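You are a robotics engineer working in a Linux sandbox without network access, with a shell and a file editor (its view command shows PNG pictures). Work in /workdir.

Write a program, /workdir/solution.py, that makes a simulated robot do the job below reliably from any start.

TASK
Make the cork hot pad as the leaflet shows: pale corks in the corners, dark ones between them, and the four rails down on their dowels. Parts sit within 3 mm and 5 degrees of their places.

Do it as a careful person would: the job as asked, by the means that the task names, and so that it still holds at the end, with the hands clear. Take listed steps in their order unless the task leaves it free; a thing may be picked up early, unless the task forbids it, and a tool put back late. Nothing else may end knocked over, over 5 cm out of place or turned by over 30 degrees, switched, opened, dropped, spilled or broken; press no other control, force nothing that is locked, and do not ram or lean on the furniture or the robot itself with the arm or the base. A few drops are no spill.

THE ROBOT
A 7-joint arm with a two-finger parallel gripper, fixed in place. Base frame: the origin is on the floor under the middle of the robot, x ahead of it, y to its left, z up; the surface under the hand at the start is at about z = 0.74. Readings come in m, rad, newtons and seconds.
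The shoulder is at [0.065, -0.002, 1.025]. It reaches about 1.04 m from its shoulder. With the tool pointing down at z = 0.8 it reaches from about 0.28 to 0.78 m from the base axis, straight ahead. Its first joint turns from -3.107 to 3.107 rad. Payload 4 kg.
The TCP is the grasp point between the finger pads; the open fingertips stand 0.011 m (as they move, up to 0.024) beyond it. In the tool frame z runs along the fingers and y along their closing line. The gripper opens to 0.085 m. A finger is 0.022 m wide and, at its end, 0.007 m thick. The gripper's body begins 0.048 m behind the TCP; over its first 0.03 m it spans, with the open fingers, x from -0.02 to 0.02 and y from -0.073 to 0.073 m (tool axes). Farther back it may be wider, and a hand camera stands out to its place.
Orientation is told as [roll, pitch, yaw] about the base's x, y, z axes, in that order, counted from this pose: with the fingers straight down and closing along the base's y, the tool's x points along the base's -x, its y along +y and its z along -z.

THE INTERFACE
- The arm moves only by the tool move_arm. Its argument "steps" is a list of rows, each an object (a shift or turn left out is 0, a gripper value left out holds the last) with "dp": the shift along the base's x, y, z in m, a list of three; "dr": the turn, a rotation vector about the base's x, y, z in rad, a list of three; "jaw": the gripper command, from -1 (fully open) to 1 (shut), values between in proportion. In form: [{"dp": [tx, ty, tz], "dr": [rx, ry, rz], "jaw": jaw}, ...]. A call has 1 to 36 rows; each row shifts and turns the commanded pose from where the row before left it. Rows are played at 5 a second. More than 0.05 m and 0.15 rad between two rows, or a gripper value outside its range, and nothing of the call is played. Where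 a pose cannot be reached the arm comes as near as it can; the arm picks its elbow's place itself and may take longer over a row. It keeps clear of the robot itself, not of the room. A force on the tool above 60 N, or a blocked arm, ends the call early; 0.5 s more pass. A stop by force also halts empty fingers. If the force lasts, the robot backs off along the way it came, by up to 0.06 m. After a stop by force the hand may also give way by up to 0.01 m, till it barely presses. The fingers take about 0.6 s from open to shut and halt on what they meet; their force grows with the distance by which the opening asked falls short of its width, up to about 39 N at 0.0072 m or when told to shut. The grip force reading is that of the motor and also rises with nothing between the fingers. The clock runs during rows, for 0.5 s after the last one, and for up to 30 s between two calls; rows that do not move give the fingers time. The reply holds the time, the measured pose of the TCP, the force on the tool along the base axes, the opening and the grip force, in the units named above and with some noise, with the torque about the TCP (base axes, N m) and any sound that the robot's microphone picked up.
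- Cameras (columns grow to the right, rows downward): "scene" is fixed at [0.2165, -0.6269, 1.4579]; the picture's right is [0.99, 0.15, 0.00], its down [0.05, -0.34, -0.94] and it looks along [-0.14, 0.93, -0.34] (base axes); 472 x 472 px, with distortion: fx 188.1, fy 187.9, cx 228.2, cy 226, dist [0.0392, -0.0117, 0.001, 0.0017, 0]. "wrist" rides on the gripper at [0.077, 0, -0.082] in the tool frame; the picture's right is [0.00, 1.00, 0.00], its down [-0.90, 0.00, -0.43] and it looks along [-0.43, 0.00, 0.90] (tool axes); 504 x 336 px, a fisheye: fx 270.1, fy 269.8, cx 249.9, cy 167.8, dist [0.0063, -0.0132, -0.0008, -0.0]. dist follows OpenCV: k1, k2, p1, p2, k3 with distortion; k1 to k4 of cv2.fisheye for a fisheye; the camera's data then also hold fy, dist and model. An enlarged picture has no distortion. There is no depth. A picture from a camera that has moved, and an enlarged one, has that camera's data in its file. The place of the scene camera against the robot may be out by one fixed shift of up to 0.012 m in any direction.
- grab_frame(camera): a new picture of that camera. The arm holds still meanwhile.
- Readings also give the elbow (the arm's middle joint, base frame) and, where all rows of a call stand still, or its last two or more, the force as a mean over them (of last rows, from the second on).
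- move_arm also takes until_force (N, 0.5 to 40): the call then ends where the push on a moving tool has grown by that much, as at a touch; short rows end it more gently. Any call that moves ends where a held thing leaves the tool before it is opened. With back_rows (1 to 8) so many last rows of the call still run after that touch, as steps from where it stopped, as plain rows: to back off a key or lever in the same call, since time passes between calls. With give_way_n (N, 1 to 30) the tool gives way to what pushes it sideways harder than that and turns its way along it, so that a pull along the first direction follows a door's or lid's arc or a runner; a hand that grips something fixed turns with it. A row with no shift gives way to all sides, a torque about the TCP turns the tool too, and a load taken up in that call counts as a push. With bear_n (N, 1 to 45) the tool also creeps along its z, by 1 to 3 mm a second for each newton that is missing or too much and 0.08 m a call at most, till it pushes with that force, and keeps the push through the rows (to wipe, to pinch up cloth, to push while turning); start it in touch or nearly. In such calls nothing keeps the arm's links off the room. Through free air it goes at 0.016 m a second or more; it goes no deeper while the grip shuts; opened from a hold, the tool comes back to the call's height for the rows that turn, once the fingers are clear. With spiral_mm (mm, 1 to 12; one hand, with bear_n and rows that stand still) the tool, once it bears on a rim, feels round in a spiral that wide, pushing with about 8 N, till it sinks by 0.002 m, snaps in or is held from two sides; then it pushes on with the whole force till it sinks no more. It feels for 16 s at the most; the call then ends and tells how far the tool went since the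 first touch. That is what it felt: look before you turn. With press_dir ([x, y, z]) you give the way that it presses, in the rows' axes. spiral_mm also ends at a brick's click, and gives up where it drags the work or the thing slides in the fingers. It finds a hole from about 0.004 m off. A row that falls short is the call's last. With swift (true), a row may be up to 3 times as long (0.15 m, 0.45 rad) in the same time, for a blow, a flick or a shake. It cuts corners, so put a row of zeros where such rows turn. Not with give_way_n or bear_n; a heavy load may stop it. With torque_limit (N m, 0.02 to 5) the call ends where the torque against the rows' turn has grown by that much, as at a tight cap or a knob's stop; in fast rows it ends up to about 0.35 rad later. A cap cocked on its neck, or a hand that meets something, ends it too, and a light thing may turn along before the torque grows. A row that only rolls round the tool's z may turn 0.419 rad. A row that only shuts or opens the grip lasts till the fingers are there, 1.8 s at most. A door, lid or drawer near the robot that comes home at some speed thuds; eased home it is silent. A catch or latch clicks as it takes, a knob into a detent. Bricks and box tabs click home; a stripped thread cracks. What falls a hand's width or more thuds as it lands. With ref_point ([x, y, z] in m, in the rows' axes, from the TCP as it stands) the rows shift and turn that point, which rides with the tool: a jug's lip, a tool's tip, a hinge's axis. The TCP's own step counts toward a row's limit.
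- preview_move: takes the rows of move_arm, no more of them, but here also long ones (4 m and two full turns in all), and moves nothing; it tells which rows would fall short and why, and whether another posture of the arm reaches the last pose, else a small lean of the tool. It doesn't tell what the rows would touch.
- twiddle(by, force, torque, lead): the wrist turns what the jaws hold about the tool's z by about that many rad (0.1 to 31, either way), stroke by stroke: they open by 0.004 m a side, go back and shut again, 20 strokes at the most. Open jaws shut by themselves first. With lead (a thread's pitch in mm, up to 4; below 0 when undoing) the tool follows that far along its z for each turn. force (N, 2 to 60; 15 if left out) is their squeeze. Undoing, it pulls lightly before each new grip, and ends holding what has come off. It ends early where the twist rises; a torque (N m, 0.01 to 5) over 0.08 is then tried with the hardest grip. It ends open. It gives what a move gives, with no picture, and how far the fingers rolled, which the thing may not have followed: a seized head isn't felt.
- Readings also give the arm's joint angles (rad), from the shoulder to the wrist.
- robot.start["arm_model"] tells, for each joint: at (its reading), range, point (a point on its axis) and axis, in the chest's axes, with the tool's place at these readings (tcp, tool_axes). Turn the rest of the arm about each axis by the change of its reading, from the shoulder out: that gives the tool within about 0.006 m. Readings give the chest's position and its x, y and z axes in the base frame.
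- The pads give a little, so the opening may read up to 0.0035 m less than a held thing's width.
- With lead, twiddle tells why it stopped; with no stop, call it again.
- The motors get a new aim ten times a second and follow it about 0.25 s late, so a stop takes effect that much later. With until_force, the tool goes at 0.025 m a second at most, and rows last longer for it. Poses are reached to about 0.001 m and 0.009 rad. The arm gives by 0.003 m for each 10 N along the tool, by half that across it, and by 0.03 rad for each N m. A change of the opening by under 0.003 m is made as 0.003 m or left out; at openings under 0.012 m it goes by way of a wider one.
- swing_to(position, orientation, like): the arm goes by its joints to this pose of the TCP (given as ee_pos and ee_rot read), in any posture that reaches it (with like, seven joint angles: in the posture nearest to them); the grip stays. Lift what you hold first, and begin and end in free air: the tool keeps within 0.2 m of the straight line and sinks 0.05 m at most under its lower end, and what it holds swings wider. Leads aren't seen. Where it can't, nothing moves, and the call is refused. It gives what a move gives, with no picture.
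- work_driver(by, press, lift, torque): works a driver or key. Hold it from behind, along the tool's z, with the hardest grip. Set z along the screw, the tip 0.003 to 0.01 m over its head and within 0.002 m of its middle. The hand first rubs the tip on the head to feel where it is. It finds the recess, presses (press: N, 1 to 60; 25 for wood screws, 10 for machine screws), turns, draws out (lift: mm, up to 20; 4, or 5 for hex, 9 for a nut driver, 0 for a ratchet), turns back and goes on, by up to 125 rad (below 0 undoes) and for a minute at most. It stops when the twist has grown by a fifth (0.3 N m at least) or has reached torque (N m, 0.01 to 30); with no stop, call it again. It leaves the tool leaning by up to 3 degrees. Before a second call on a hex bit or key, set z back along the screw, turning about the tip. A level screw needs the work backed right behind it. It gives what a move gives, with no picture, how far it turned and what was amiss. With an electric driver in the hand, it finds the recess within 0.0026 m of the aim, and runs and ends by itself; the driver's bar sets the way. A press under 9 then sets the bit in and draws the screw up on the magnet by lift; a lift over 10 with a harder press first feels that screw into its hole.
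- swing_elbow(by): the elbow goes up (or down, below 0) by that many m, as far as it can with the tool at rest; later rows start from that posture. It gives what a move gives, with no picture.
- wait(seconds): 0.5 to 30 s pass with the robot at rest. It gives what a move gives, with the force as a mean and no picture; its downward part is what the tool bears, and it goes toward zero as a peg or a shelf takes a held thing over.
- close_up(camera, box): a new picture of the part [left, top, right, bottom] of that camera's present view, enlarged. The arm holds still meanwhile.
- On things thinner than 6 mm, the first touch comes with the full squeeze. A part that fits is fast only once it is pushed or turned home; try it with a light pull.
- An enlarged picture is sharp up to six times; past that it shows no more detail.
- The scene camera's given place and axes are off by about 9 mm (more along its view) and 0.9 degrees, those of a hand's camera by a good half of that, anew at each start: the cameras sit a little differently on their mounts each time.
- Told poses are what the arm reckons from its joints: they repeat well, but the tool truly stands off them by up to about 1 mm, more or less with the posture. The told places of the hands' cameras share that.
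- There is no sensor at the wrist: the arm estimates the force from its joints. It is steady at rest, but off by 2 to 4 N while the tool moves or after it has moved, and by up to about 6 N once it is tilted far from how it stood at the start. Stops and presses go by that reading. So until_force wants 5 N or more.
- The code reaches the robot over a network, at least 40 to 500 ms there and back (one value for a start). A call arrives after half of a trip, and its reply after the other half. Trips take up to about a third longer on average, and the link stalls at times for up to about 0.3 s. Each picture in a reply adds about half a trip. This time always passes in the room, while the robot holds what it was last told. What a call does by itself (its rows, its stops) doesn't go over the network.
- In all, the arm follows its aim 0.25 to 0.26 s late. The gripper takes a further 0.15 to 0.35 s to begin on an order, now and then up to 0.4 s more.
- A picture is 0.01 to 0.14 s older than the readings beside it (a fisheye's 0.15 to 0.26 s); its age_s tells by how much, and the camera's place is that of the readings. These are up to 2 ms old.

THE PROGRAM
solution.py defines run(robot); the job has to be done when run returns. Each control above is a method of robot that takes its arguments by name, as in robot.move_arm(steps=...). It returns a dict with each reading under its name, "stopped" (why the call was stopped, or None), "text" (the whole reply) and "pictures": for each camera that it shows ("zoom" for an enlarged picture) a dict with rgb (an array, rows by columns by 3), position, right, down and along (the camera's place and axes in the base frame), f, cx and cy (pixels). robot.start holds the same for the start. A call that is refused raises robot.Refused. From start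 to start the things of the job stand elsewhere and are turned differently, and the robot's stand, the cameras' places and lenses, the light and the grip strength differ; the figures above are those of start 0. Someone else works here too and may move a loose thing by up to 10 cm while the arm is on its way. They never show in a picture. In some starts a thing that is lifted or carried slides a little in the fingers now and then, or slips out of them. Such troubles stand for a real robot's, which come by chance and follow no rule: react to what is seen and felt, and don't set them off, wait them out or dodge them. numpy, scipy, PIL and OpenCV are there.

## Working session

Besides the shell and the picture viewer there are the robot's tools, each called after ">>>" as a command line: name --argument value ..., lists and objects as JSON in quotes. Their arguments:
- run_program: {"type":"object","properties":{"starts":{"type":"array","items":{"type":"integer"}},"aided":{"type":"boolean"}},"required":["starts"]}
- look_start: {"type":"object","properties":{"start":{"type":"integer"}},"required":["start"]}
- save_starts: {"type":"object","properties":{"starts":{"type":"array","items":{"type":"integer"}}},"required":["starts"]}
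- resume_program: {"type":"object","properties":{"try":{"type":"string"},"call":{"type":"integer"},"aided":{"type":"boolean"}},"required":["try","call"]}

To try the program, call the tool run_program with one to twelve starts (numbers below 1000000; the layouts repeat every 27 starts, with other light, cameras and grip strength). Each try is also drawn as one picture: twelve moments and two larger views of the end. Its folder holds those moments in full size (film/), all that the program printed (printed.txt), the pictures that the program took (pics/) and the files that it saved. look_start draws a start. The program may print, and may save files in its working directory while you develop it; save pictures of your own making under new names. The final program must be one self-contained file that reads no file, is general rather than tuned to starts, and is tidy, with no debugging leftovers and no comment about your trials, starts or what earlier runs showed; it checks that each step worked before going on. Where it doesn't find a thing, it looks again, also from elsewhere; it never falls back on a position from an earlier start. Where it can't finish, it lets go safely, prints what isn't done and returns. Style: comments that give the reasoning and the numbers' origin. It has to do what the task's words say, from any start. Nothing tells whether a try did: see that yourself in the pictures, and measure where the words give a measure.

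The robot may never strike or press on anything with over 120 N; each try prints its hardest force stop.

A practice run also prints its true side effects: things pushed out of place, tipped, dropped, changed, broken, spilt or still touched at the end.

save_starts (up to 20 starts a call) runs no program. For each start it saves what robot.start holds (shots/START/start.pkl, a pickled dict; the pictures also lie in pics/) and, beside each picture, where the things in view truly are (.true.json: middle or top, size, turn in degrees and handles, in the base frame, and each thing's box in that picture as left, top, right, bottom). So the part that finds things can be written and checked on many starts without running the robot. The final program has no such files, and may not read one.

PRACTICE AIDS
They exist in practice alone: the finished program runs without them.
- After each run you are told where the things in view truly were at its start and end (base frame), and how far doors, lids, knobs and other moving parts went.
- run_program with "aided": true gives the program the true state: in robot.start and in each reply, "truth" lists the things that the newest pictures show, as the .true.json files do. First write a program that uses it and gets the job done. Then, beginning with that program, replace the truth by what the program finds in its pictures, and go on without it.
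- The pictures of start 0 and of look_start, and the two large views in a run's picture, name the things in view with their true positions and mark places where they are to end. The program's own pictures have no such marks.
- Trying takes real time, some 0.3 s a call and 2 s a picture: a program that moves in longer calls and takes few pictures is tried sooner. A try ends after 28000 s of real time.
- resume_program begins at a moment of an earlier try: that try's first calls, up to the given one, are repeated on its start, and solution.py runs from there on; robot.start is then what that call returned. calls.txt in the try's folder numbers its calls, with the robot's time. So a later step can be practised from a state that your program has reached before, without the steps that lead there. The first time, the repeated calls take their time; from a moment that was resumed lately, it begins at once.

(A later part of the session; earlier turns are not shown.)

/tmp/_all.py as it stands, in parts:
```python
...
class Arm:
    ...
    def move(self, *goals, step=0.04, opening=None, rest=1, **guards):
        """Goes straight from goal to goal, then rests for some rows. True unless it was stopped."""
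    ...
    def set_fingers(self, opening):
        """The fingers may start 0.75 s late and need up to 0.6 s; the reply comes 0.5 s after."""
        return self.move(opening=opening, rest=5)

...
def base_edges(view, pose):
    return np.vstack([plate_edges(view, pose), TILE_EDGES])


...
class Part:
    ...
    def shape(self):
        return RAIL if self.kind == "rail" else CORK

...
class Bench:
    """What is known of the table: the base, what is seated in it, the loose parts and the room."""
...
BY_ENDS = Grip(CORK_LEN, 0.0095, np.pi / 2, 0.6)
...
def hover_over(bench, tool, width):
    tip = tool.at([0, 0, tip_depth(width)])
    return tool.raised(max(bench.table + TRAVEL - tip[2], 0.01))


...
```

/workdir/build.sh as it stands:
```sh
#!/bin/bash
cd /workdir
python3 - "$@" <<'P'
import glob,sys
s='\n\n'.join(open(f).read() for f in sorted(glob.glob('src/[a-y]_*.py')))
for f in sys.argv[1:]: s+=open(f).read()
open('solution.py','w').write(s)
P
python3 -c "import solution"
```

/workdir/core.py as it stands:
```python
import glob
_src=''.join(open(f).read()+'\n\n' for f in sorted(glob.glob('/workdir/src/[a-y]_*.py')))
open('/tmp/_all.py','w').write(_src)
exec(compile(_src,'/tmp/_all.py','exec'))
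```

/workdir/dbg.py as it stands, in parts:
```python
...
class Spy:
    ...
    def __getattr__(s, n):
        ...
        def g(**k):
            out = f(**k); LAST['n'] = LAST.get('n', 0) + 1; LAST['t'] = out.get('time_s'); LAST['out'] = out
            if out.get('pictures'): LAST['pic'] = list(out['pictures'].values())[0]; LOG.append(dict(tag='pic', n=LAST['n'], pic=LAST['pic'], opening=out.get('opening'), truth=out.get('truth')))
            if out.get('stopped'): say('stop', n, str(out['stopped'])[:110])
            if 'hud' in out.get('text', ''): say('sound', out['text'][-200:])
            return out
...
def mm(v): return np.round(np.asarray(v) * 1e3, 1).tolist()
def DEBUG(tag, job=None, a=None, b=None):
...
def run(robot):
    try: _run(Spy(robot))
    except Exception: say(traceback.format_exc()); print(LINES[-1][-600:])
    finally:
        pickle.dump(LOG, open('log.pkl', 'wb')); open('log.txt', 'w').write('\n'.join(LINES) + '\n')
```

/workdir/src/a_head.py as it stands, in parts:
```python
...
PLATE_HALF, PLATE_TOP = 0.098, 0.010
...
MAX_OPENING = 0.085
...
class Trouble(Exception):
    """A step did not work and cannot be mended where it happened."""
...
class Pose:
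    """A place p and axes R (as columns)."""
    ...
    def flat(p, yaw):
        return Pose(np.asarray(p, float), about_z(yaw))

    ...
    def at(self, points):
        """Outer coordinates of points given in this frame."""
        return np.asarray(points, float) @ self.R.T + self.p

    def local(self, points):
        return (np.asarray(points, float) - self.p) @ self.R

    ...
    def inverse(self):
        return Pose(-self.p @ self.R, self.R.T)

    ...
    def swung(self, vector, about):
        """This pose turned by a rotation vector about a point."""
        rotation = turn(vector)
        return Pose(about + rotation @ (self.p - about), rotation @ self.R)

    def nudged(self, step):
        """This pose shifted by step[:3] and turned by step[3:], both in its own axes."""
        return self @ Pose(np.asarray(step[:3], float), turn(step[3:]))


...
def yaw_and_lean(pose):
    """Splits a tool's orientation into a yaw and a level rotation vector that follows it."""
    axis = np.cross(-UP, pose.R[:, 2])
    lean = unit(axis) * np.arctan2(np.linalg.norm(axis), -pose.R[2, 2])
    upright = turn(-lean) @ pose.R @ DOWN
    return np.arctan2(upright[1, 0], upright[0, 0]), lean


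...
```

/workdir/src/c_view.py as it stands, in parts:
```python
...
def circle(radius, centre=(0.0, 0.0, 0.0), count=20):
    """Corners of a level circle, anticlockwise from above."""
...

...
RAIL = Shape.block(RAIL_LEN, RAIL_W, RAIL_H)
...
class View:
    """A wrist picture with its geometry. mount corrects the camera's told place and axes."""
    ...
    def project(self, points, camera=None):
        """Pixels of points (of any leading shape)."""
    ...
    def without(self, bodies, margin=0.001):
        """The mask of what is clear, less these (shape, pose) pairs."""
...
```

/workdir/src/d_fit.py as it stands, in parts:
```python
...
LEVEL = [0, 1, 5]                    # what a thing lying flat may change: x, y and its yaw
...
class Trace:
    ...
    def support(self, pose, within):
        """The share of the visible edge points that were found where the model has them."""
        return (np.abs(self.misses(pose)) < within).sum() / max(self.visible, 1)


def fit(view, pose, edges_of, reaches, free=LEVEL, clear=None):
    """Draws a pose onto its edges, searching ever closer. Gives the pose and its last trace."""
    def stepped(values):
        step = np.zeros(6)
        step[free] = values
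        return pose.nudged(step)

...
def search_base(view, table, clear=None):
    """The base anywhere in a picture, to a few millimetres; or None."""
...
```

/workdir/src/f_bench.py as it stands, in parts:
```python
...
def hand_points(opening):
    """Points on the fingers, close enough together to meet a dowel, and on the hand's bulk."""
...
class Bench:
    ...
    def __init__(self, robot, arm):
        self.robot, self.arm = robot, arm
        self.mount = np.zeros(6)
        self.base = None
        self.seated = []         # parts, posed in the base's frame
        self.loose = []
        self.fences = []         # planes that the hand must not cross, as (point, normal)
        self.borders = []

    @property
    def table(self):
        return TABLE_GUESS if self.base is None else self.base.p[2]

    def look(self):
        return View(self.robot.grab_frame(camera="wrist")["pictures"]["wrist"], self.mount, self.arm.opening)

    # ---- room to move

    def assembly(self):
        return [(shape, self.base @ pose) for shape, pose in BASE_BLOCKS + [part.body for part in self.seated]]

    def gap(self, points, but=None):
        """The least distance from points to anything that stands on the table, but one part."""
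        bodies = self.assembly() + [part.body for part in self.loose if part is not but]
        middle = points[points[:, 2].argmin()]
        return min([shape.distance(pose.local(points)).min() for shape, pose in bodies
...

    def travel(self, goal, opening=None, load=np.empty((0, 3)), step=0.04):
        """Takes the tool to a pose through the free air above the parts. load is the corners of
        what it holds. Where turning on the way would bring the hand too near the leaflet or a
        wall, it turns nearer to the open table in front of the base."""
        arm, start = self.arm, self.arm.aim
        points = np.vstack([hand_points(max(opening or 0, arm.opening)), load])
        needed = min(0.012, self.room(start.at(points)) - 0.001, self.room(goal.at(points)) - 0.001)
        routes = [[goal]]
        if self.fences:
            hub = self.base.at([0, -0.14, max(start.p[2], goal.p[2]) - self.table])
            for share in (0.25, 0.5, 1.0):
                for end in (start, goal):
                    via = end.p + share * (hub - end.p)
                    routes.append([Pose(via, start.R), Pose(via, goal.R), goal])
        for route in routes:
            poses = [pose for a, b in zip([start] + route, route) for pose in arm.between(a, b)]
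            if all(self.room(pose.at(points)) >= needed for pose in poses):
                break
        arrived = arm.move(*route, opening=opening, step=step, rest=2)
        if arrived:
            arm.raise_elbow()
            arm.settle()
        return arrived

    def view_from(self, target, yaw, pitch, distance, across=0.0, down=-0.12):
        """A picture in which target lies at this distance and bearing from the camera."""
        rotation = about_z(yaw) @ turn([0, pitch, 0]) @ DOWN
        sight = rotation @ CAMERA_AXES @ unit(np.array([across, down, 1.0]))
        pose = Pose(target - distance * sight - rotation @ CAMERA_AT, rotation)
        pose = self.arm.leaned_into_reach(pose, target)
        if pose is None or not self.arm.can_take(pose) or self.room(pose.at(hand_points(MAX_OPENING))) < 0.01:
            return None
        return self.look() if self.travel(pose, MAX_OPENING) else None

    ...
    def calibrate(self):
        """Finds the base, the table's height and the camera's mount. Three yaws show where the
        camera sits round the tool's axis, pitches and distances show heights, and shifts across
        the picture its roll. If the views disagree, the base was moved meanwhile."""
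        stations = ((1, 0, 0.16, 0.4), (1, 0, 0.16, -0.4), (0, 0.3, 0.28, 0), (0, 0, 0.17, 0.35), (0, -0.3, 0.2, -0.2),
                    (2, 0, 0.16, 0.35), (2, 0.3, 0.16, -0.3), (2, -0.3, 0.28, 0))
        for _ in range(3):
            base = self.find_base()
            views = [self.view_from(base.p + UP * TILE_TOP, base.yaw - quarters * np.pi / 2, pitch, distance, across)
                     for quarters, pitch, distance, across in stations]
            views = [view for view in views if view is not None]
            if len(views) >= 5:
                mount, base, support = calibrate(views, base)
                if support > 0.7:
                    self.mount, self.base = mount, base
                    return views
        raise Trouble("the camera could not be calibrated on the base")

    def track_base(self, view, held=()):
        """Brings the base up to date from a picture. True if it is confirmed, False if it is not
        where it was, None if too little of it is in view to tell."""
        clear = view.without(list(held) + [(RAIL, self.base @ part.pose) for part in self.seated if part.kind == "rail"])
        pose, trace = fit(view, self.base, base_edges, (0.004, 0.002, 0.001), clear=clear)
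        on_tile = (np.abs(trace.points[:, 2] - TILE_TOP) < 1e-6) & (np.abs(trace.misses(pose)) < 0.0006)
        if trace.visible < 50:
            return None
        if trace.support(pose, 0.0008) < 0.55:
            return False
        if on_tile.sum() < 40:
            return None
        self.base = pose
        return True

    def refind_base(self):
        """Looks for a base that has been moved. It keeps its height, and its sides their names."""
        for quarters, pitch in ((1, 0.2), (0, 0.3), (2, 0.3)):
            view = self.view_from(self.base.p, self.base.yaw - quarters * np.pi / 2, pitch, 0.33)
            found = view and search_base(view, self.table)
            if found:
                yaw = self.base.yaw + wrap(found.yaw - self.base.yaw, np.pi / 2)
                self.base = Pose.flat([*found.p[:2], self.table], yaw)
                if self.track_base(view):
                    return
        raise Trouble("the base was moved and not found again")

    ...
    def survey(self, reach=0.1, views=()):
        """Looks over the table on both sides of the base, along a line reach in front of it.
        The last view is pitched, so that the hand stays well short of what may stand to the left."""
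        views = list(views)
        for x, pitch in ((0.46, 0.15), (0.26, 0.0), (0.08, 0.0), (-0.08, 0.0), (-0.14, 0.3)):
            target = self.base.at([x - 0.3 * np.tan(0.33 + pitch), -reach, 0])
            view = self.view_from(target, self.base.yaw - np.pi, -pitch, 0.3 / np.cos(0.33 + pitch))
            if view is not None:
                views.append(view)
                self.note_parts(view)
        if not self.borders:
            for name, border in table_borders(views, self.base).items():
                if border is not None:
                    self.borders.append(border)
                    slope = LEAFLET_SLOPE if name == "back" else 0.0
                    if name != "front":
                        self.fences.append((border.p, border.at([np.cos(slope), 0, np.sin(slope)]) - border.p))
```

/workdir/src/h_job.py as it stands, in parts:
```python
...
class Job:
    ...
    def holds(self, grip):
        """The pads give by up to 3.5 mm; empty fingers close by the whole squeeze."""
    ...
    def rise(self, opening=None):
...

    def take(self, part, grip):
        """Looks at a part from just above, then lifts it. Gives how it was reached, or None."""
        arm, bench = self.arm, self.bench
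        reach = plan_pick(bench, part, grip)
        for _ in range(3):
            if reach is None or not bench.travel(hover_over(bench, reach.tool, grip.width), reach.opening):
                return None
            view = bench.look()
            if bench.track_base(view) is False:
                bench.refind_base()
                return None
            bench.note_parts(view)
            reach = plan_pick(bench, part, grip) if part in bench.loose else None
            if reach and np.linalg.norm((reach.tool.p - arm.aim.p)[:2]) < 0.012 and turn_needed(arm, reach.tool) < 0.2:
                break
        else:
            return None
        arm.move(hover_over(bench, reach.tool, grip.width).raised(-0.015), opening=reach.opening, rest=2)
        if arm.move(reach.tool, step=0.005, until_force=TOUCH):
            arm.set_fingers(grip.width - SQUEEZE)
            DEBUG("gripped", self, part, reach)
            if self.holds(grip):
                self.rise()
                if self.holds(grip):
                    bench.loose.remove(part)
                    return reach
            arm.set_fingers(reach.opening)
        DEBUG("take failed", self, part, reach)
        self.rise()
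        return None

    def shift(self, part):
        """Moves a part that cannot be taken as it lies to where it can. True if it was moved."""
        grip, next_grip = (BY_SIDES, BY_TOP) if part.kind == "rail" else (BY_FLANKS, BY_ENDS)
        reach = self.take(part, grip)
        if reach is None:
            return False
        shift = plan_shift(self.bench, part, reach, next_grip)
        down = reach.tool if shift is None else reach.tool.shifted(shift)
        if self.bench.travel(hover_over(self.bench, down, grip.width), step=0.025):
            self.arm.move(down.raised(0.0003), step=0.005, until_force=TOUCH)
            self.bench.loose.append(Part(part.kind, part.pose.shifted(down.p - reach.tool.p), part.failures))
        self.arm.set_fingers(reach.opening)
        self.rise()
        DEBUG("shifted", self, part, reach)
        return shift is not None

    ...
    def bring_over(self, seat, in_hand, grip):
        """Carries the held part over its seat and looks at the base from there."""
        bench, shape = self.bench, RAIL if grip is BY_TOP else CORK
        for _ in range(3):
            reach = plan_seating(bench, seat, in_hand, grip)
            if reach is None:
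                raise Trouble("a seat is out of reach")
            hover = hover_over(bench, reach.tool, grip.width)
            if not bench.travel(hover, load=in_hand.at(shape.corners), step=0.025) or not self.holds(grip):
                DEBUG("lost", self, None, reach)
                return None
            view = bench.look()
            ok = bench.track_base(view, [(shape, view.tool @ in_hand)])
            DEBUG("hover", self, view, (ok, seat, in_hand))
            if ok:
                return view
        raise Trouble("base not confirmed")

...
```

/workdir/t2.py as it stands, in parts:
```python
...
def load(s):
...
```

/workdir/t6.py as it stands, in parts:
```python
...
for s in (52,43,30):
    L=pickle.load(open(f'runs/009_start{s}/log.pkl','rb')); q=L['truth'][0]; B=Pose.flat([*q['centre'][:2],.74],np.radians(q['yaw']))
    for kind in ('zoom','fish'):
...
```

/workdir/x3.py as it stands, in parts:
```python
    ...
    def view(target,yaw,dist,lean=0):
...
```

>>> run_program --starts '[4]' --aided true

```text
start 4: the program ran to its end; ended at 75 s after 43 calls; force stops 0; side effects: ct pale1 is still touched; picture: runs/010_start4/film.png
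truly, at the start (base frame, m): hot pad base middle [0.47, 0.377, 0.754], turned -40.0 degrees; frame rail middle [0.327, 0.272, 0.748], turned -57.0 degrees; frame rail middle [0.274, 0.216, 0.748], turned -56.0 degrees; frame rail middle [0.229, 0.673, 0.748], turned 18.0 degrees; frame rail middle [0.608, 0.031, 0.748], turned 24.0 degrees; pale wine cork middle [0.66, 0.304, 0.751], turned -74.0 degrees; pale wine cork middle [0.279, 0.424, 0.751], turned -53.0 degrees; pale wine cork middle [0.305, 0.604, 0.751], turned -40.0 degrees; pale wine cork middle [0.628, 0.18, 0.751], turned -83.0 degrees; pale wine cork middle [0.202, 0.493, 0.751], turned 139.0 degrees; pale wine cork middle [0.214, 0.381, 0.751], turned 78.0 degrees; pale wine cork middle [0.386, 0.575, 0.751], turned -30.0 degrees; pale wine cork middle [0.518, 0.219, 0.751], turned -55.0 degrees; dark wine cork middle [0.721, 0.232, 0.751], turned 7.0 degrees; dark wine cork middle [0.356, 0.505, 0.751], turned -16.0 degrees; dark wine cork middle [0.149, 0.461, 0.751], turned -74.0 degrees
truly, at the end (base frame, m): hot pad base middle [0.47, 0.377, 0.754], turned -40.0 degrees; frame rail middle [0.327, 0.272, 0.748], turned -57.0 degrees; frame rail middle [0.274, 0.216, 0.748], turned -56.0 degrees; frame rail middle [0.229, 0.673, 0.748], turned 18.0 degrees; frame rail middle [0.608, 0.031, 0.748], turned 24.0 degrees; pale wine cork middle [0.66, 0.304, 0.751], turned -74.0 degrees; pale wine cork middle [0.471, 0.46, 0.8], turned -40.0 degrees; pale wine cork middle [0.305, 0.604, 0.751], turned -40.0 degrees; pale wine cork middle [0.628, 0.18, 0.751], turned -83.0 degrees; pale wine cork middle [0.202, 0.493, 0.751], turned 139.0 degrees; pale wine cork middle [0.214, 0.381, 0.751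], turned 78.0 degrees; pale wine cork middle [0.386, 0.575, 0.751], turned -30.0 degrees; pale wine cork middle [0.518, 0.219, 0.751], turned -55.0 degrees; dark wine cork middle [0.721, 0.232, 0.751], turned 7.0 degrees; dark wine cork middle [0.356, 0.505, 0.751], turned -16.0 degrees; dark wine cork middle [0.149, 0.461, 0.751], turned -74.0 degrees
3 tNone Traceback (most recent call last):
  File "solution.py", line 1218, in run
    try: _run(Spy(robot))
         ~~~~^^^^^^^^^^^^
  File "solution.py", line 1182, in run
    Job(robot).do()
    ~~~~~~~~~~~~~^^
  File "solution.py", line 1172, in do
    if self.seat_cork(shade, seat):
       ~~~~~~~~~~~~~~^^^^^^^^^^^^^
  File "solution.py", line 1125, in seat_cork
    if self.bring_over(seat, in_hand, BY_ENDS) is None:
       ~~~~~~~~~~~~~~~^^^^^^^^^^^^^^^^^^^^^^^^
  File "solution.py", line 1120, in bring_over
    raise Trouble("base not confirmed")
<run_path>.Trouble: base not confirmed
```

```bash
cd /workdir; head -12 runs/010_start4/log.txt | cut -c1-260; cat > show.py <<'E'
import sys,pickle,cv2,numpy as np
# show.py run tag cols scale [slice]
run,tags,cols,sc=sys.argv[1],sys.argv[2].split(','),int(sys.argv[3]),float(sys.argv[4])
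import glob; run=glob.glob(f'runs/{run}*')[0]
L=[e for e in pickle.load(open(run+'/log.pkl','rb')) if 'pic' in e and (e['tag'] in tags or (e['tag']=='pic' and str(e['n']) in tags))]
if len(sys.argv)>5: L=eval('L['+sys.argv[5]+']')
crop=eval(sys.argv[6]) if len(sys.argv)>6 else None
ims=[]
for e in L:
    i=e['pic']['rgb'][...,::-1]
    if crop: i=i[crop[1]:crop[3],crop[0]:crop[2]]
    i=cv2.resize(i,None,fx=sc,fy=sc,interpolation=cv2.INTER_CUBIC if sc>1 else cv2.INTER_AREA); ims.append(cv2.putText(i.copy(),f"{e['n']} {e['tag']}",(3,12),0,.45,(0,255,0)))
H=max(i.shape[0] for i in ims);W=max(i.shape[1] for i in ims); ims=[cv2.copyMakeBorder(i,0,H-i.shape[0],0,W-i.shape[1],0) for i in ims]
while len(ims)%cols: ims.append(ims[0]*0)
cv2.imwrite('v/m.png',np.vstack([np.hstack(ims[i:i+cols]) for i in range(0,len(ims),cols)]))
E
python3 show.py 010 pic 3 0.9 -9:-2
```

```text
31 tNone surveyed [-3.7, 2.7, -1.5, -0.2, 0.2, -4.9] [468.8, 377.0, 739.7] ['d', 'd', 'd', 'd', 'd', 'd', 'd', 'd', 'p', 'p', 'p', 'p', 'p', 'p', 'p', 'p', 'r', 'r', 'r', 'r'] [[-0.0, 154.9], [-449.4, 0.0], [0.0, -300.9]]
36 t66.9 gripped pale [-177.6, -85.9, 10.5] w 45.0 lean 0.0 play 10.0 open 44.8 F [ 0.61 -0.63  0.23] err [0.6, 0.0, -0.8]
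39 tNone hover None [470.3, 376.9, 739.7] -39.53
41 tNone hover None [470.3, 376.9, 739.7] -39.53
43 tNone hover None [470.3, 376.9, 739.7] -39.53
43 tNone Traceback (most recent call last):
  File "solution.py", line 1218, in run
    try: _run(Spy(robot))
         ~~~~^^^^^^^^^^^^
  File "solution.py", line 1182, in run
    Job(robot).do()
    ~~~~~~~~~~~~~^^
```

View /workdir/v/m.png

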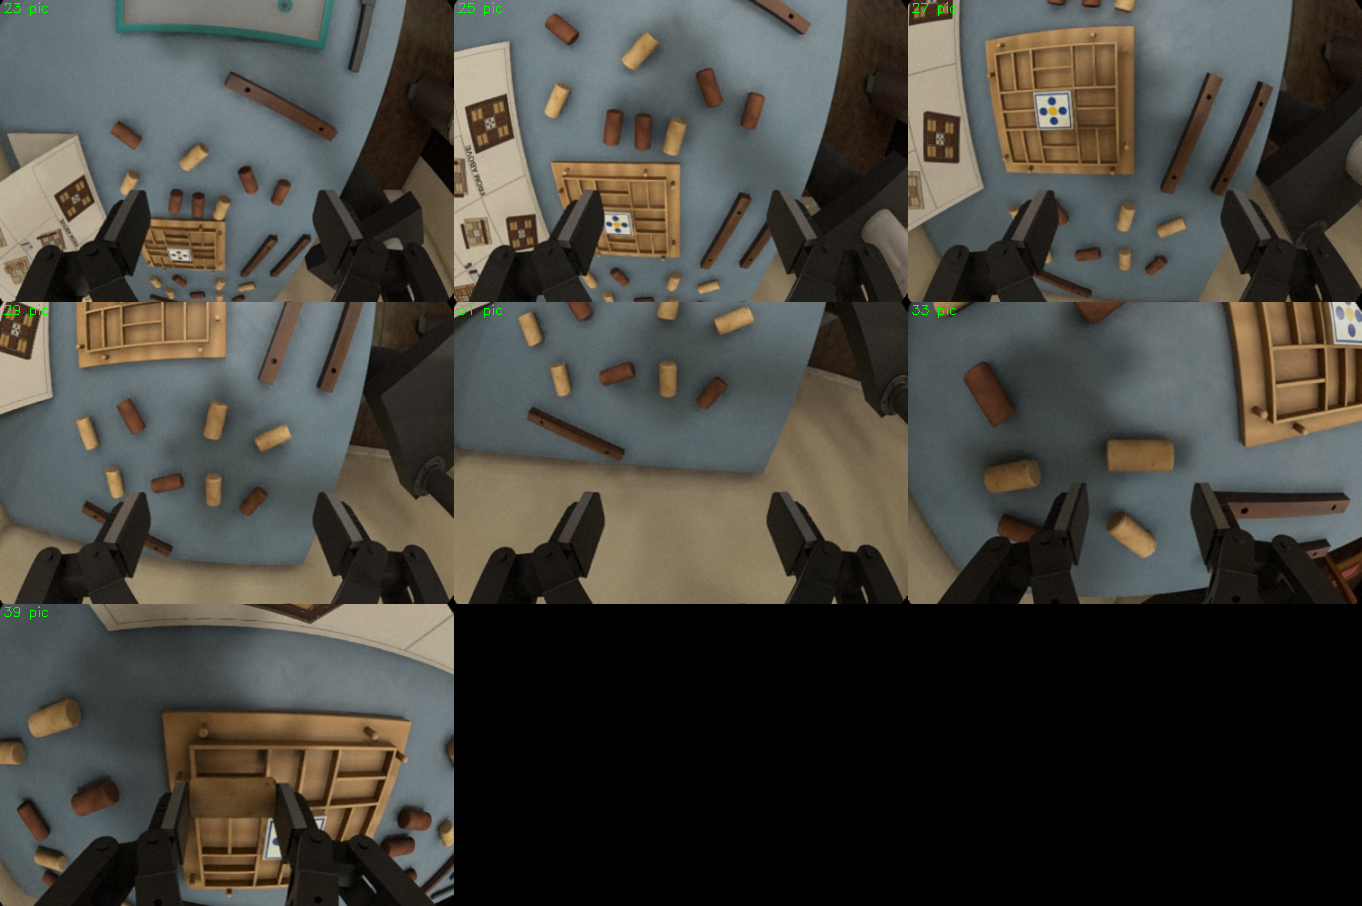

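```bash
cd /workdir; python3 - <<'E'
s=open('src/d_fit.py').read()
s=s.replace('''        return (np.abs(self.misses(pose)) < within).sum() / max(self.visible, 1)
''','''        return (np.abs(self.misses(pose)) < within).sum() / max(self.visible, 1)

    def firmness(self, pose, within, size):
        """How many edge points, in effect, hold the pose against its least resisted level move."""
        misses = self.misses(pose)
        steps = 1e-4 * np.eye(6)[LEVEL] / [[1], [1], [size]]
        slopes = np.array([self.misses(pose.nudged(step)) - misses for step in steps])[:, np.abs(misses) < within]
        return np.linalg.eigvalsh(slopes @ slopes.T)[0] / 1e-8
''')
open('src/d_fit.py','w').write(s)
s=open('src/f_bench.py').read()
a=s.index('    def track_base'); b=s.index('    def refind_base')
s=s[:a]+'''    def track_base(self, view):
        """Brings the base up to date from a picture. True if it is confirmed, False if it is not
        where it was, None if too little of it is in view to tell."""
        rails = [(RAIL, self.base @ part.pose) for part in self.seated if part.kind == "rail"]
        pose, trace = fit(view, self.base, base_edges, (0.004, 0.002, 0.001),
                          clear=view.without(rails + self.in_hand(view)))
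        DEBUG("track", None, (trace.visible, round(trace.support(pose, 0.0008), 2), round(trace.firmness(pose, 0.0008, PLATE_HALF), 1)), (mm(self.base.local(pose.p)), round(np.degrees(pose.yaw - self.base.yaw), 2)))
        if trace.visible > 50 and trace.support(pose, 0.0008) < 0.5:
            return False
        if trace.firmness(pose, 0.0008, PLATE_HALF) < 3:
            return None
        self.base = pose
        return True

'''+s[b:]
s=s.replace("found = view and search_base(view, self.table)","found = view and search_base(view, self.table, view.without(self.in_hand(view)))")
s=s.replace('''        self.loose = []
''','''        self.loose = []
        self.held = None         # a part, posed in the tool's frame
''')
s=s.replace('''    # ---- room to move
''','''    def in_hand(self, view):
        return [] if self.held is None else [(self.held.shape, view.tool @ self.held.pose)]

    # ---- room to move
''')
s=s.replace('''    def travel(self, goal, opening=None, load=np.empty((0, 3)), step=0.04):
        """Takes the tool to a pose through the free air above the parts. load is the corners of
        what it holds. Where turning on the way would bring the hand too near the leaflet or a
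        wall, it turns nearer to the open table in front of the base."""
        arm, start = self.arm, self.arm.aim
        points = np.vstack([hand_points(max(opening or 0, arm.opening)), load])
''','''    def travel(self, goal, opening=None):
        """Takes the tool to a pose through the free air above the parts; gently, if it holds one.
        Where turning on the way would bring the hand too near the leaflet or a wall, it turns
        nearer to the open table in front of the base."""
        arm, start = self.arm, self.arm.aim
        points, step = hand_points(max(opening or 0, arm.opening)), 0.04
        if self.held:
            points, step = np.vstack([points, self.held.pose.at(self.held.shape.corners)]), 0.025
''')
s=s.replace("return self.look() if self.travel(pose, MAX_OPENING) else None","return self.look() if self.travel(pose, None if self.held else MAX_OPENING) else None")
s=s.replace("(-0.14, 0.3)):","(-0.15, 0.2)):")
open('src/f_bench.py','w').write(s)
s=open('src/h_job.py').read()
s=s.replace('''                    bench.loose.remove(part)
                    return reach''','''                    bench.loose.remove(part)
                    # A cork is the same however it is rolled, so it counts as upright in the hand.
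                    roll = yaw_and_lean(reach.tool)[1] * (grip is BY_ENDS)
                    bench.held = Part(part.kind, reach.tool.inverse() @ part.pose.swung(roll, part.pose.p))
                    return reach''')
s=s.replace('''                reach = self.take(part, grip)
                if reach:
                    upright = Pose.flat(part.pose.p, part.pose.yaw).swung(yaw_and_lean(reach.tool)[1], part.pose.p)
                    return reach.tool.inverse() @ upright
''','''                if self.take(part, grip):
                    return bench.held.pose
''')
s=s.replace("hover_over(self.bench, down, grip.width), step=0.025)","hover_over(self.bench, down, grip.width))")
s=s.replace("bench.travel(hover, load=in_hand.at(shape.corners), step=0.025)","bench.travel(hover)")
s=s.replace("bench.track_base(view, [(shape, view.tool @ in_hand)])","bench.track_base(view)")
s=s.replace('''                return view
        raise Trouble("base not''','''                return view
            bench.refind_base()
            if ok is None:
                bench.travel(hover)
                return bench.look()
        raise Trouble("base not''')
s=s.replace('''        self.arm.set_fingers(reach.opening)
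        self.rise()
        DEBUG("shifted"''','''        self.let_go(reach.opening)
        DEBUG("shifted"''')
s=s.replace('''        arm.set_fingers(reach.opening)
        self.rise()
''','''        self.let_go(reach.opening)
''')
s=s.replace('''    def take(self''','''    def let_go(self, opening):
        self.arm.set_fingers(opening)
        self.bench.held = None
        self.rise()

    def take(self''')
s=s.replace('''                DEBUG("lost", self, None, reach)
''','''                DEBUG("lost", self, None, None)
                bench.held = None
''')
open('src/h_job.py','w').write(s)
E
sed -i "s/LAST\['t'\] = out.get('time_s')/LAST['t'] = out.get('time_s') or LAST.get('t')/; s/print(LINES\[-1\]\[-600:\])/print(LINES[-1][-300:])/" dbg.py; ./build.sh dbg.py
```

```text
(no output)
```

>>> run_program --starts '[4]' --aided true

```text
start 4: the program ran to its end; ended at 562 s after 336 calls; force stops 0; side effects: ct rail3 is still touched; picture: runs/011_start4/film.png
truly, at the start (base frame, m): hot pad base middle [0.47, 0.377, 0.754], turned -40.0 degrees; frame rail middle [0.327, 0.272, 0.748], turned -57.0 degrees; frame rail middle [0.274, 0.216, 0.748], turned -56.0 degrees; frame rail middle [0.229, 0.673, 0.748], turned 18.0 degrees; frame rail middle [0.608, 0.031, 0.748], turned 24.0 degrees; pale wine cork middle [0.66, 0.304, 0.751], turned -74.0 degrees; pale wine cork middle [0.279, 0.424, 0.751], turned -53.0 degrees; pale wine cork middle [0.305, 0.604, 0.751], turned -40.0 degrees; pale wine cork middle [0.628, 0.18, 0.751], turned -83.0 degrees; pale wine cork middle [0.202, 0.493, 0.751], turned 139.0 degrees; pale wine cork middle [0.214, 0.381, 0.751], turned 78.0 degrees; pale wine cork middle [0.386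, 0.575, 0.751], turned -30.0 degrees; pale wine cork middle [0.518, 0.219, 0.751], turned -55.0 degrees; dark wine cork middle [0.721, 0.232, 0.751], turned 7.0 degrees; dark wine cork middle [0.356, 0.505, 0.751], turned -16.0 degrees; dark wine cork middle [0.149, 0.461, 0.751], turned -74.0 degrees
truly, at the end (base frame, m): hot pad base middle [0.47, 0.377, 0.754], turned -40.0 degrees; frame rail middle [0.42, 0.303, 0.758], turned -40.0 degrees; frame rail middle [0.542, 0.478, 0.748], turned -41.0 degrees; frame rail middle [0.396, 0.427, 0.767], turned 50.0 degrees; frame rail middle [0.439, 0.402, 0.945], turned -40.0 degrees; pale wine cork middle [0.55, 0.394, 0.761], turned -40.0 degrees; pale wine cork middle [0.471, 0.46, 0.761], turned -40.0 degrees; pale wine cork middle [0.468, 0.295, 0.761], turned -40.0 degrees; pale wine cork middle [0.535, 0.374, 0.761], turned -40.0 degrees; pale wine cork middle [0.484, 0.314, 0.761], turned 140.0 degrees; pale wine cork middle [0.388, 0.361, 0.761], turned 140.0 degrees; pale wine cork middle [0.453, 0.44, 0.761], turned -40.0 degrees; pale wine cork middle [0.405, 0.381, 0.761], turned -40.0 degrees; dark wine cork middle [0.512, 0.408, 0.761], turned 51.0 degrees; dark wine cork middle [0.493, 0.424, 0.761], turned 50.0 degrees; dark wine cork middle [0.499, 0.353, 0.761], turned -129.0 degrees
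self.bring_over(seat, in_hand, BY_TOP)
  File "solution.py", line 1138, in bring_over
    bench.refind_base()
    ~~~~~~~~~~~~~~~~~^^
  File "solution.py", line 867, in refind_base
    raise Trouble("the base was moved and not found again")
<run_path>.Trouble: the base was moved and not found again
```

```bash
cd /workdir; grep -v "hover\|track" runs/011_start4/log.txt | cut -c1-170 | head -22; echo ...; tail -62 runs/011_start4/log.txt | head -48 | cut -c1-190; python3 show.py 011 after 4 0.75 0:16:2
```

```text
31 t53.6 surveyed [-3.6, 2.8, -1.8, 0.1, -0.2, -4.8] [468.8, 377.0, 740.0] ['d', 'd', 'd', 'd', 'd', 'd', 'd', 'd', 'p', 'p', 'p', 'p', 'p', 'p', 'p', 'p', 'r', 'r', 'r',
36 t66.1 gripped pale [-177.4, -86.1, 10.5] w 45.0 lean 0.0 play 10.0 open 44.8 F [-0.57 -1.12  1.  ] err [-0.5, 0.3, 0.3]
41 t73.9 down [-52.0, 65.0, 20.5] tip 22.1 lean 0.0 err [-0.1, 0.4, 0.2] F [-1.1 -0.1 -0.5] open 44.8
50 t88.2 gripped pale [-193.7, 103.5, 10.5] w 45.0 lean 0.03 play 10.0 open 44.8 F [-0.26 -0.81 -0.97] err [-0.5, 0.9, -0.1]
55 t95.7 down [-52.0, 39.0, 20.5] tip 21.5 lean 0.0 err [-0.4, 0.5, -0.4] F [-0.1  1.   1. ] open 44.8
64 t110.1 gripped pale [139.6, -91.4, 10.5] w 45.0 lean 0.0 play 10.0 open 44.8 F [-0.77  0.43  0.05] err [0.1, 0.4, -0.0]
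69 t117.9 down [-52.0, -39.0, 20.5] tip 21.7 lean 0.0 err [0.0, 0.5, -0.2] F [-0.6 -0.3  0.1] open 44.8
78 t133.0 gripped pale [-200.0, -159.9, 10.5] w 45.0 lean 0.0 play 10.0 open 45.1 F [-1.   -0.2   0.62] err [-0.1, 0.7, 0.1]
83 t140.9 down [-52.0, -65.0, 20.5] tip 21.7 lean 0.0 err [0.2, 0.0, -0.3] F [ 0.3 -1.   1.5] open 45.1
92 t155.3 gripped pale [196.3, 67.1, 10.5] w 45.0 lean 0.0 play 10.0 open 44.8 F [-0.06  0.74  1.56] err [0.1, 0.5, -0.5]
97 t162.7 down [52.0, 65.0, 20.5] tip 21.5 lean 0.0 err [-0.0, 0.0, -0.4] F [ 0.4 -0.7  0.7] open 44.8
106 t177.2 gripped pale [252.6, -51.0, 10.5] w 45.0 lean 0.0 play 10.0 open 44.8 F [ 0.46 -0.45  1.46] err [-0.2, 0.4, -0.5]
111 t185.2 down [52.0, 39.0, 20.5] tip 21.3 lean 0.0 err [0.6, 0.3, -0.6] F [-1.1  0.2  1.1] open 44.8
120 t200.2 gripped pale [-280.3, -81.2, 10.5] w 45.0 lean 0.0 play 10.0 open 44.8 F [ 0.31 -0.62  0.44] err [0.5, 0.2, -0.0]
125 t209.1 down [52.0, -39.0, 20.5] tip 21.3 lean 0.0 err [0.2, -0.1, -0.6] F [-1.4 -0.8  0.4] open 44.8
134 t224.0 gripped pale [-276.0, 72.9, 10.5] w 45.0 lean 0.0 play 10.0 open 44.8 F [-0.38  0.32  0.89] err [0.1, -0.4, -0.2]
143 t239.6 down [52.0, -65.0, 20.5] tip 21.2 lean 0.0 err [0.7, 0.2, -0.7] F [ 0.2 -1.   0.6] open 44.8
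152 t253.9 gripped dark [146.8, -50.6, 10.5] w 45.0 lean 0.0 play 10.0 open 44.8 F [-0.52 -0.48  0.3 ] err [0.5, -0.2, -0.4]
157 t262.5 down [-39.0, 0.0, 20.5] tip 27.9 lean 0.0 err [0.2, -0.4, -0.5] F [-1.1 -0.9  1. ] open 44.8
166 t276.8 gripped dark [-270.6, -14.6, 10.5] w 45.0 lean 0.0 play 10.0 open 44.8 F [0.14 0.34 0.59] err [0.9, -0.3, -0.1]
171 t284.8 down [-65.0, 0.0, 20.5] tip 28.0 lean 0.0 err [0.6, -0.4, -0.4] F [-1.  -0.7  0.7] open 44.8
180 t299.8 gripped dark [154.0, -11.0, 10.5] w 45.0 lean 0.0 play 10.0 open 44.8 F [-1.05 -0.47  0.3 ] err [-0.0, 0.0, -0.2]
...
222 t371.3 gripped dark [-227.4, 35.3, 10.5] w 45.0 lean 0.0 play 10.0 open 45.1 F [-1.21 -0.39  1.06] err [-0.1, -0.5, 0.5]
225 t376.0 track (np.int64(220), np.float64(0.99), np.float64(32.9)) ([-4.4, -0.8, 0.0], np.float64(-0.12))
225 t376.0 hover True [468.7, 377.1, 740.0] -39.63
227 t379.4 down [-13.0, 52.0, 20.5] tip 28.8 lean 0.0 err [-0.4, -0.3, -0.2] F [-0.4 -0.7  0.3] open 45.1
233 t388.3 track (np.int64(42), np.float64(1.0), np.float64(2.5)) ([-2.7, 0.6, 0.0], np.float64(0.08))
236 t395.1 gripped dark [174.9, -190.9, 10.5] w 45.0 lean 0.0 play 10.0 open 44.8 F [-0.07 -1.61  0.88] err [-0.1, 0.4, 0.4]
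239 t400.4 track (np.int64(246), np.float64(0.83), np.float64(16.1)) ([-0.6, -0.3, 0.0], np.float64(0.07))
239 t400.4 hover True [468.1, 377.3, 740.0] -39.55
241 t403.9 down [65.0, 0.0, 20.5] tip 28.6 lean 0.0 err [-0.1, 0.2, 0.2] F [ 0.8 -1.3  0.5] open 44.8
247 t412.2 track (np.int64(0), np.float64(0.0), np.float64(0.0)) ([0.0, 0.0, 0.0], np.float64(0.0))
250 t419.0 gripped dark [-300.4, -139.3, 10.5] w 45.0 lean 0.0 play 10.0 open 44.8 F [-0.42 -0.03  0.89] err [0.1, 0.6, 0.7]
253 t424.8 track (np.int64(187), np.float64(0.94), np.float64(27.1)) ([0.0, 0.1, 0.0], np.float64(-0.09))
253 t424.8 hover True [468.1, 377.3, 740.0] -39.64
255 t428.2 down [39.0, 0.0, 20.5] tip 28.3 lean 0.0 err [0.7, 0.6, -0.1] F [-0.6 -0.4  0.4] open 44.8
261 t435.2 track (np.int64(236), np.float64(0.86), np.float64(19.0)) ([0.4, 1.9, 0.0], np.float64(-0.0))
264 t442.0 gripped rail [-42.3, -173.7, 8.0] w 18.0 lean 0.0 play 10.0 open 18.1 F [-0.08 -1.1   0.71] err [0.8, 0.6, 0.1]
267 t445.7 track (np.int64(227), np.float64(0.97), np.float64(21.4)) ([-0.1, -1.5, 0.0], np.float64(-0.11))
267 t445.7 hover True [468.6, 377.4, 740.0] -39.75
267 t445.7 rail in hand [0.0, 0.0, 0.9] [-0.   -0.13 -0.15] 0.81
270 t449.7 down [9.0, -88.5, 18.0] tip 32.2 lean 0.0 err [1.0, 0.6, 0.2] F [-1.1 -1.4  0.3] open 18.1
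277 t460.4 pressed tip 25.8 F [-2.7 -2.5 11.1]
282 t465.5 track (np.int64(111), np.float64(0.89), np.float64(18.8)) ([-0.2, 4.1, 0.0], np.float64(0.04))
285 t472.3 gripped rail [-47.2, -252.7, 8.0] w 18.0 lean 0.0 play 10.0 open 18.1 F [-0.53 -1.04  0.49] err [0.5, 0.1, 0.4]
288 t477.9 track (np.int64(164), np.float64(0.53), np.float64(5.9)) ([0.7, -1.1, 0.0], np.float64(0.2))
288 t477.9 hover True [470.9, 379.3, 740.0] -39.51
288 t477.9 rail in hand [-0.6, 0.1, 1.5] [-0.    0.51 -0.05] 0.73
291 t481.9 down [-9.0, 88.5, 18.0] tip 35.0 lean 0.0 err [1.0, 0.6, 3.0] F [-2.3 -1.9  4.1] open 18.1
298 t493.4 pressed tip 21.0 F [-0.4 -1.6  0.5]
303 t499.5 track (np.int64(0), np.float64(0.0), np.float64(0.0)) ([0.0, 0.0, 0.0], np.float64(0.0))
306 t506.3 gripped rail [-374.0, 72.3, 8.0] w 18.0 lean 0.0 play 10.0 open 18.1 F [-2.13 -0.71  0.89] err [0.6, 0.5, 0.1]
309 t511.6 track (np.int64(161), np.float64(0.96), np.float64(3.9)) ([0.6, -2.9, 0.0], np.float64(-0.08))
309 t511.6 hover True [469.5, 376.7, 740.0] -39.59
309 t511.6 rail in hand [0.6, -0.1, 2.3] [ 0.   -0.73  0.03] 0.64
312 t515.7 down [-88.5, -9.0, 18.0] tip 33.2 lean 0.0 err [0.2, 0.4, 2.7] F [-0.5  0.2  3.1] open 18.1
319 t526.0 stop move_arm stopped in row 8: the force on the tool changed by as much as was asked; the commanded pose now lies on the ro
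319 t526.0 pressed tip 36.0 F [-1.7 -0.6  1.5]
324 t532.5 track (np.int64(7), np.float64(1.0), np.float64(0.0)) ([-6.1, 1.3, 0.0], np.float64(-0.75))
327 t539.5 gripped rail [326.0, -178.4, 8.0] w 18.0 lean 0.0 play 10.0 open 18.1 F [0.05 0.02 0.76] err [-0.1, 0.3, -0.4]
330 t544.9 track (np.int64(122), np.float64(1.0), np.float64(0.8)) ([-1.4, -0.7, 0.0], np.float64(-0.13))
330 t544.9 hover None [469.5, 376.7, 740.0] -39.59
332 t547.8 track (np.int64(50), np.float64(0.98), np.float64(2.9)) ([3.9, 2.3, 0.0], np.float64(0.08))
334 t553.3 track (np.int64(5), np.float64(0.6), np.float64(0.0)) ([0.7, 1.2, 0.0], np.float64(0.76))
336 t561.5 track (np.int64(32), np.float64(1.0), np.float64(2.7)) ([2.4, 2.3, 0.0], np.float64(-0.01))
336 t561.5 Traceback (most recent call last):
  File "solution.py", line 1238, in run
    try: _run(Spy(robot))
         ~~~~^^^^^^^^^^^^
  File "solution.py", line 1202, in run
```

View /workdir/v/m.png

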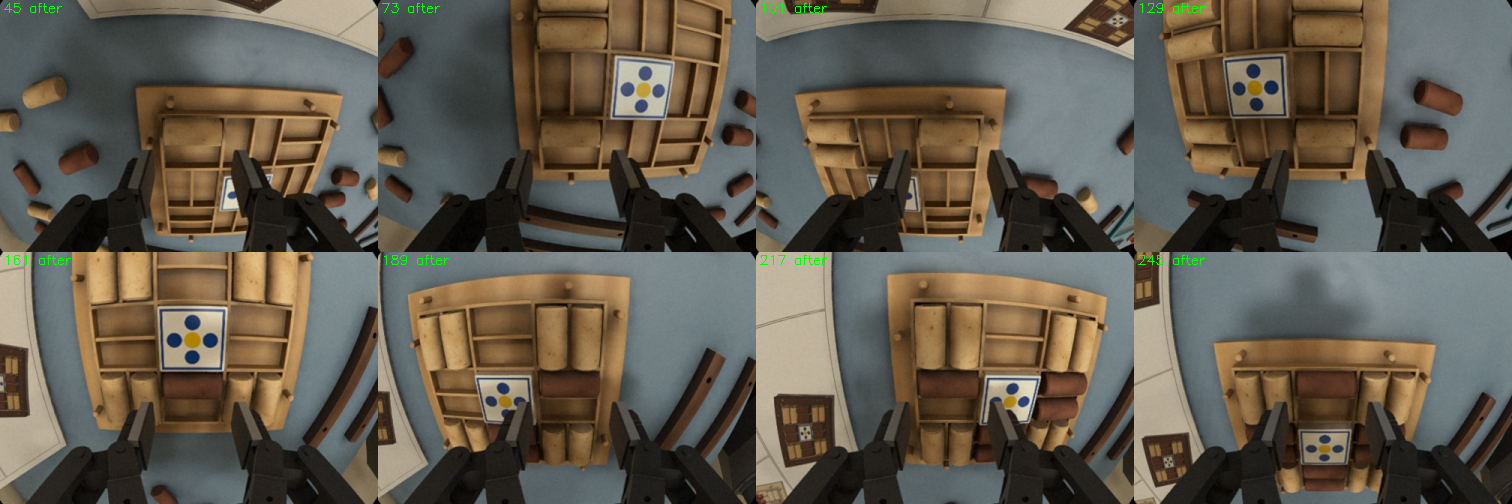

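```bash
cd /workdir; cat > lv.py <<'E'
import builtins
builtins.DEBUG=lambda *a: None
builtins.mm=lambda v: np.round(np.asarray(v)*1e3,1).tolist()
from core import *
import pickle,time
np.set_printoptions(precision=2,suppress=True,linewidth=200)
class Log:
    def __init__(s,run):
        s.L=pickle.load(open(glob.glob(f'runs/{run}*')[0]+'/log.pkl','rb'))
        s.first=[e for e in s.L if 'mount' in e][0]; s.mount=s.first['mount']; s.base=Pose(*s.first['base'])
        s.pics={e['n']:e for e in s.L if e['tag']=='pic'}
    def state(s,n):
        es=[e for e in s.L if 'mount' in e and e['n']<=n]; return es[-1] if es else s.first
    def bench(s,n):
        e=s.state(n); b=Bench(None,None); b.mount=s.mount; b.base=Pose(*e['base'])
        b.seated=[Part(k,Pose(p,R)) for k,p,R in e['seated']]; b.loose=[Part(k,Pose(p,R)) for k,p,R in e['loose']]; return b
    def view(s,n):
        V=View(s.pics[n]['pic'],s.mount,s.pics[n]['opening'] or s.state(n)['opening']); V.raw=s.pics[n]['pic']['rgb']; return V
def draw(V,sc,items,clear=None,gamma=.75):
    im=cv2.resize((255*(V.raw[...,::-1]/255.)**gamma).astype(np.uint8),None,fx=sc,fy=sc,interpolation=cv2.INTER_CUBIC)
    if clear is not None: m=cv2.resize(clear,None,fx=sc,fy=sc,interpolation=0)==0; im[m]=im[m]*.75+[40,0,0]
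    for U,c in items:
        for u in (U.reshape(-1,2)+.5)*sc-.5:
            if abs(u).max()<3000: cv2.circle(im,(int(u[0]*16),int(u[1]*16)),16,c,-1,cv2.LINE_AA,4)
    return im
def tile(ims,cols,name='v/m.png'):
    while len(ims)%cols: ims.append(ims[0]*0)
    cv2.imwrite(name,np.vstack([np.hstack(ims[i:i+cols]) for i in range(0,len(ims),cols)]))
E
python3 - <<'E'
from lv import *
G=Log('011'); print([(n,e['opening']) for n,e in G.pics.items()][-24:])
ims=[]
for n in (219,282,288,289+0 if 289 in G.pics else 290,309,330):
    if n not in G.pics: print('no',n); continue
    V=G.view(n); E=base_edges(V,G.base); ims.append(draw(V,1.5,[(V.project(G.base.at(E[::2,:3])),(0,255,0))]))
tile(ims,2)
E
```

```text
[(245, None), (247, None), (253, None), (259, None), (261, None), (267, None), (269, None), (274, None), (280, None), (282, None), (288, None), (290, None), (295, None), (301, None), (303, None), (309, None), (311, None), (316, None), (322, None), (324, None), (330, None), (332, None), (334, None), (336, None)]
```

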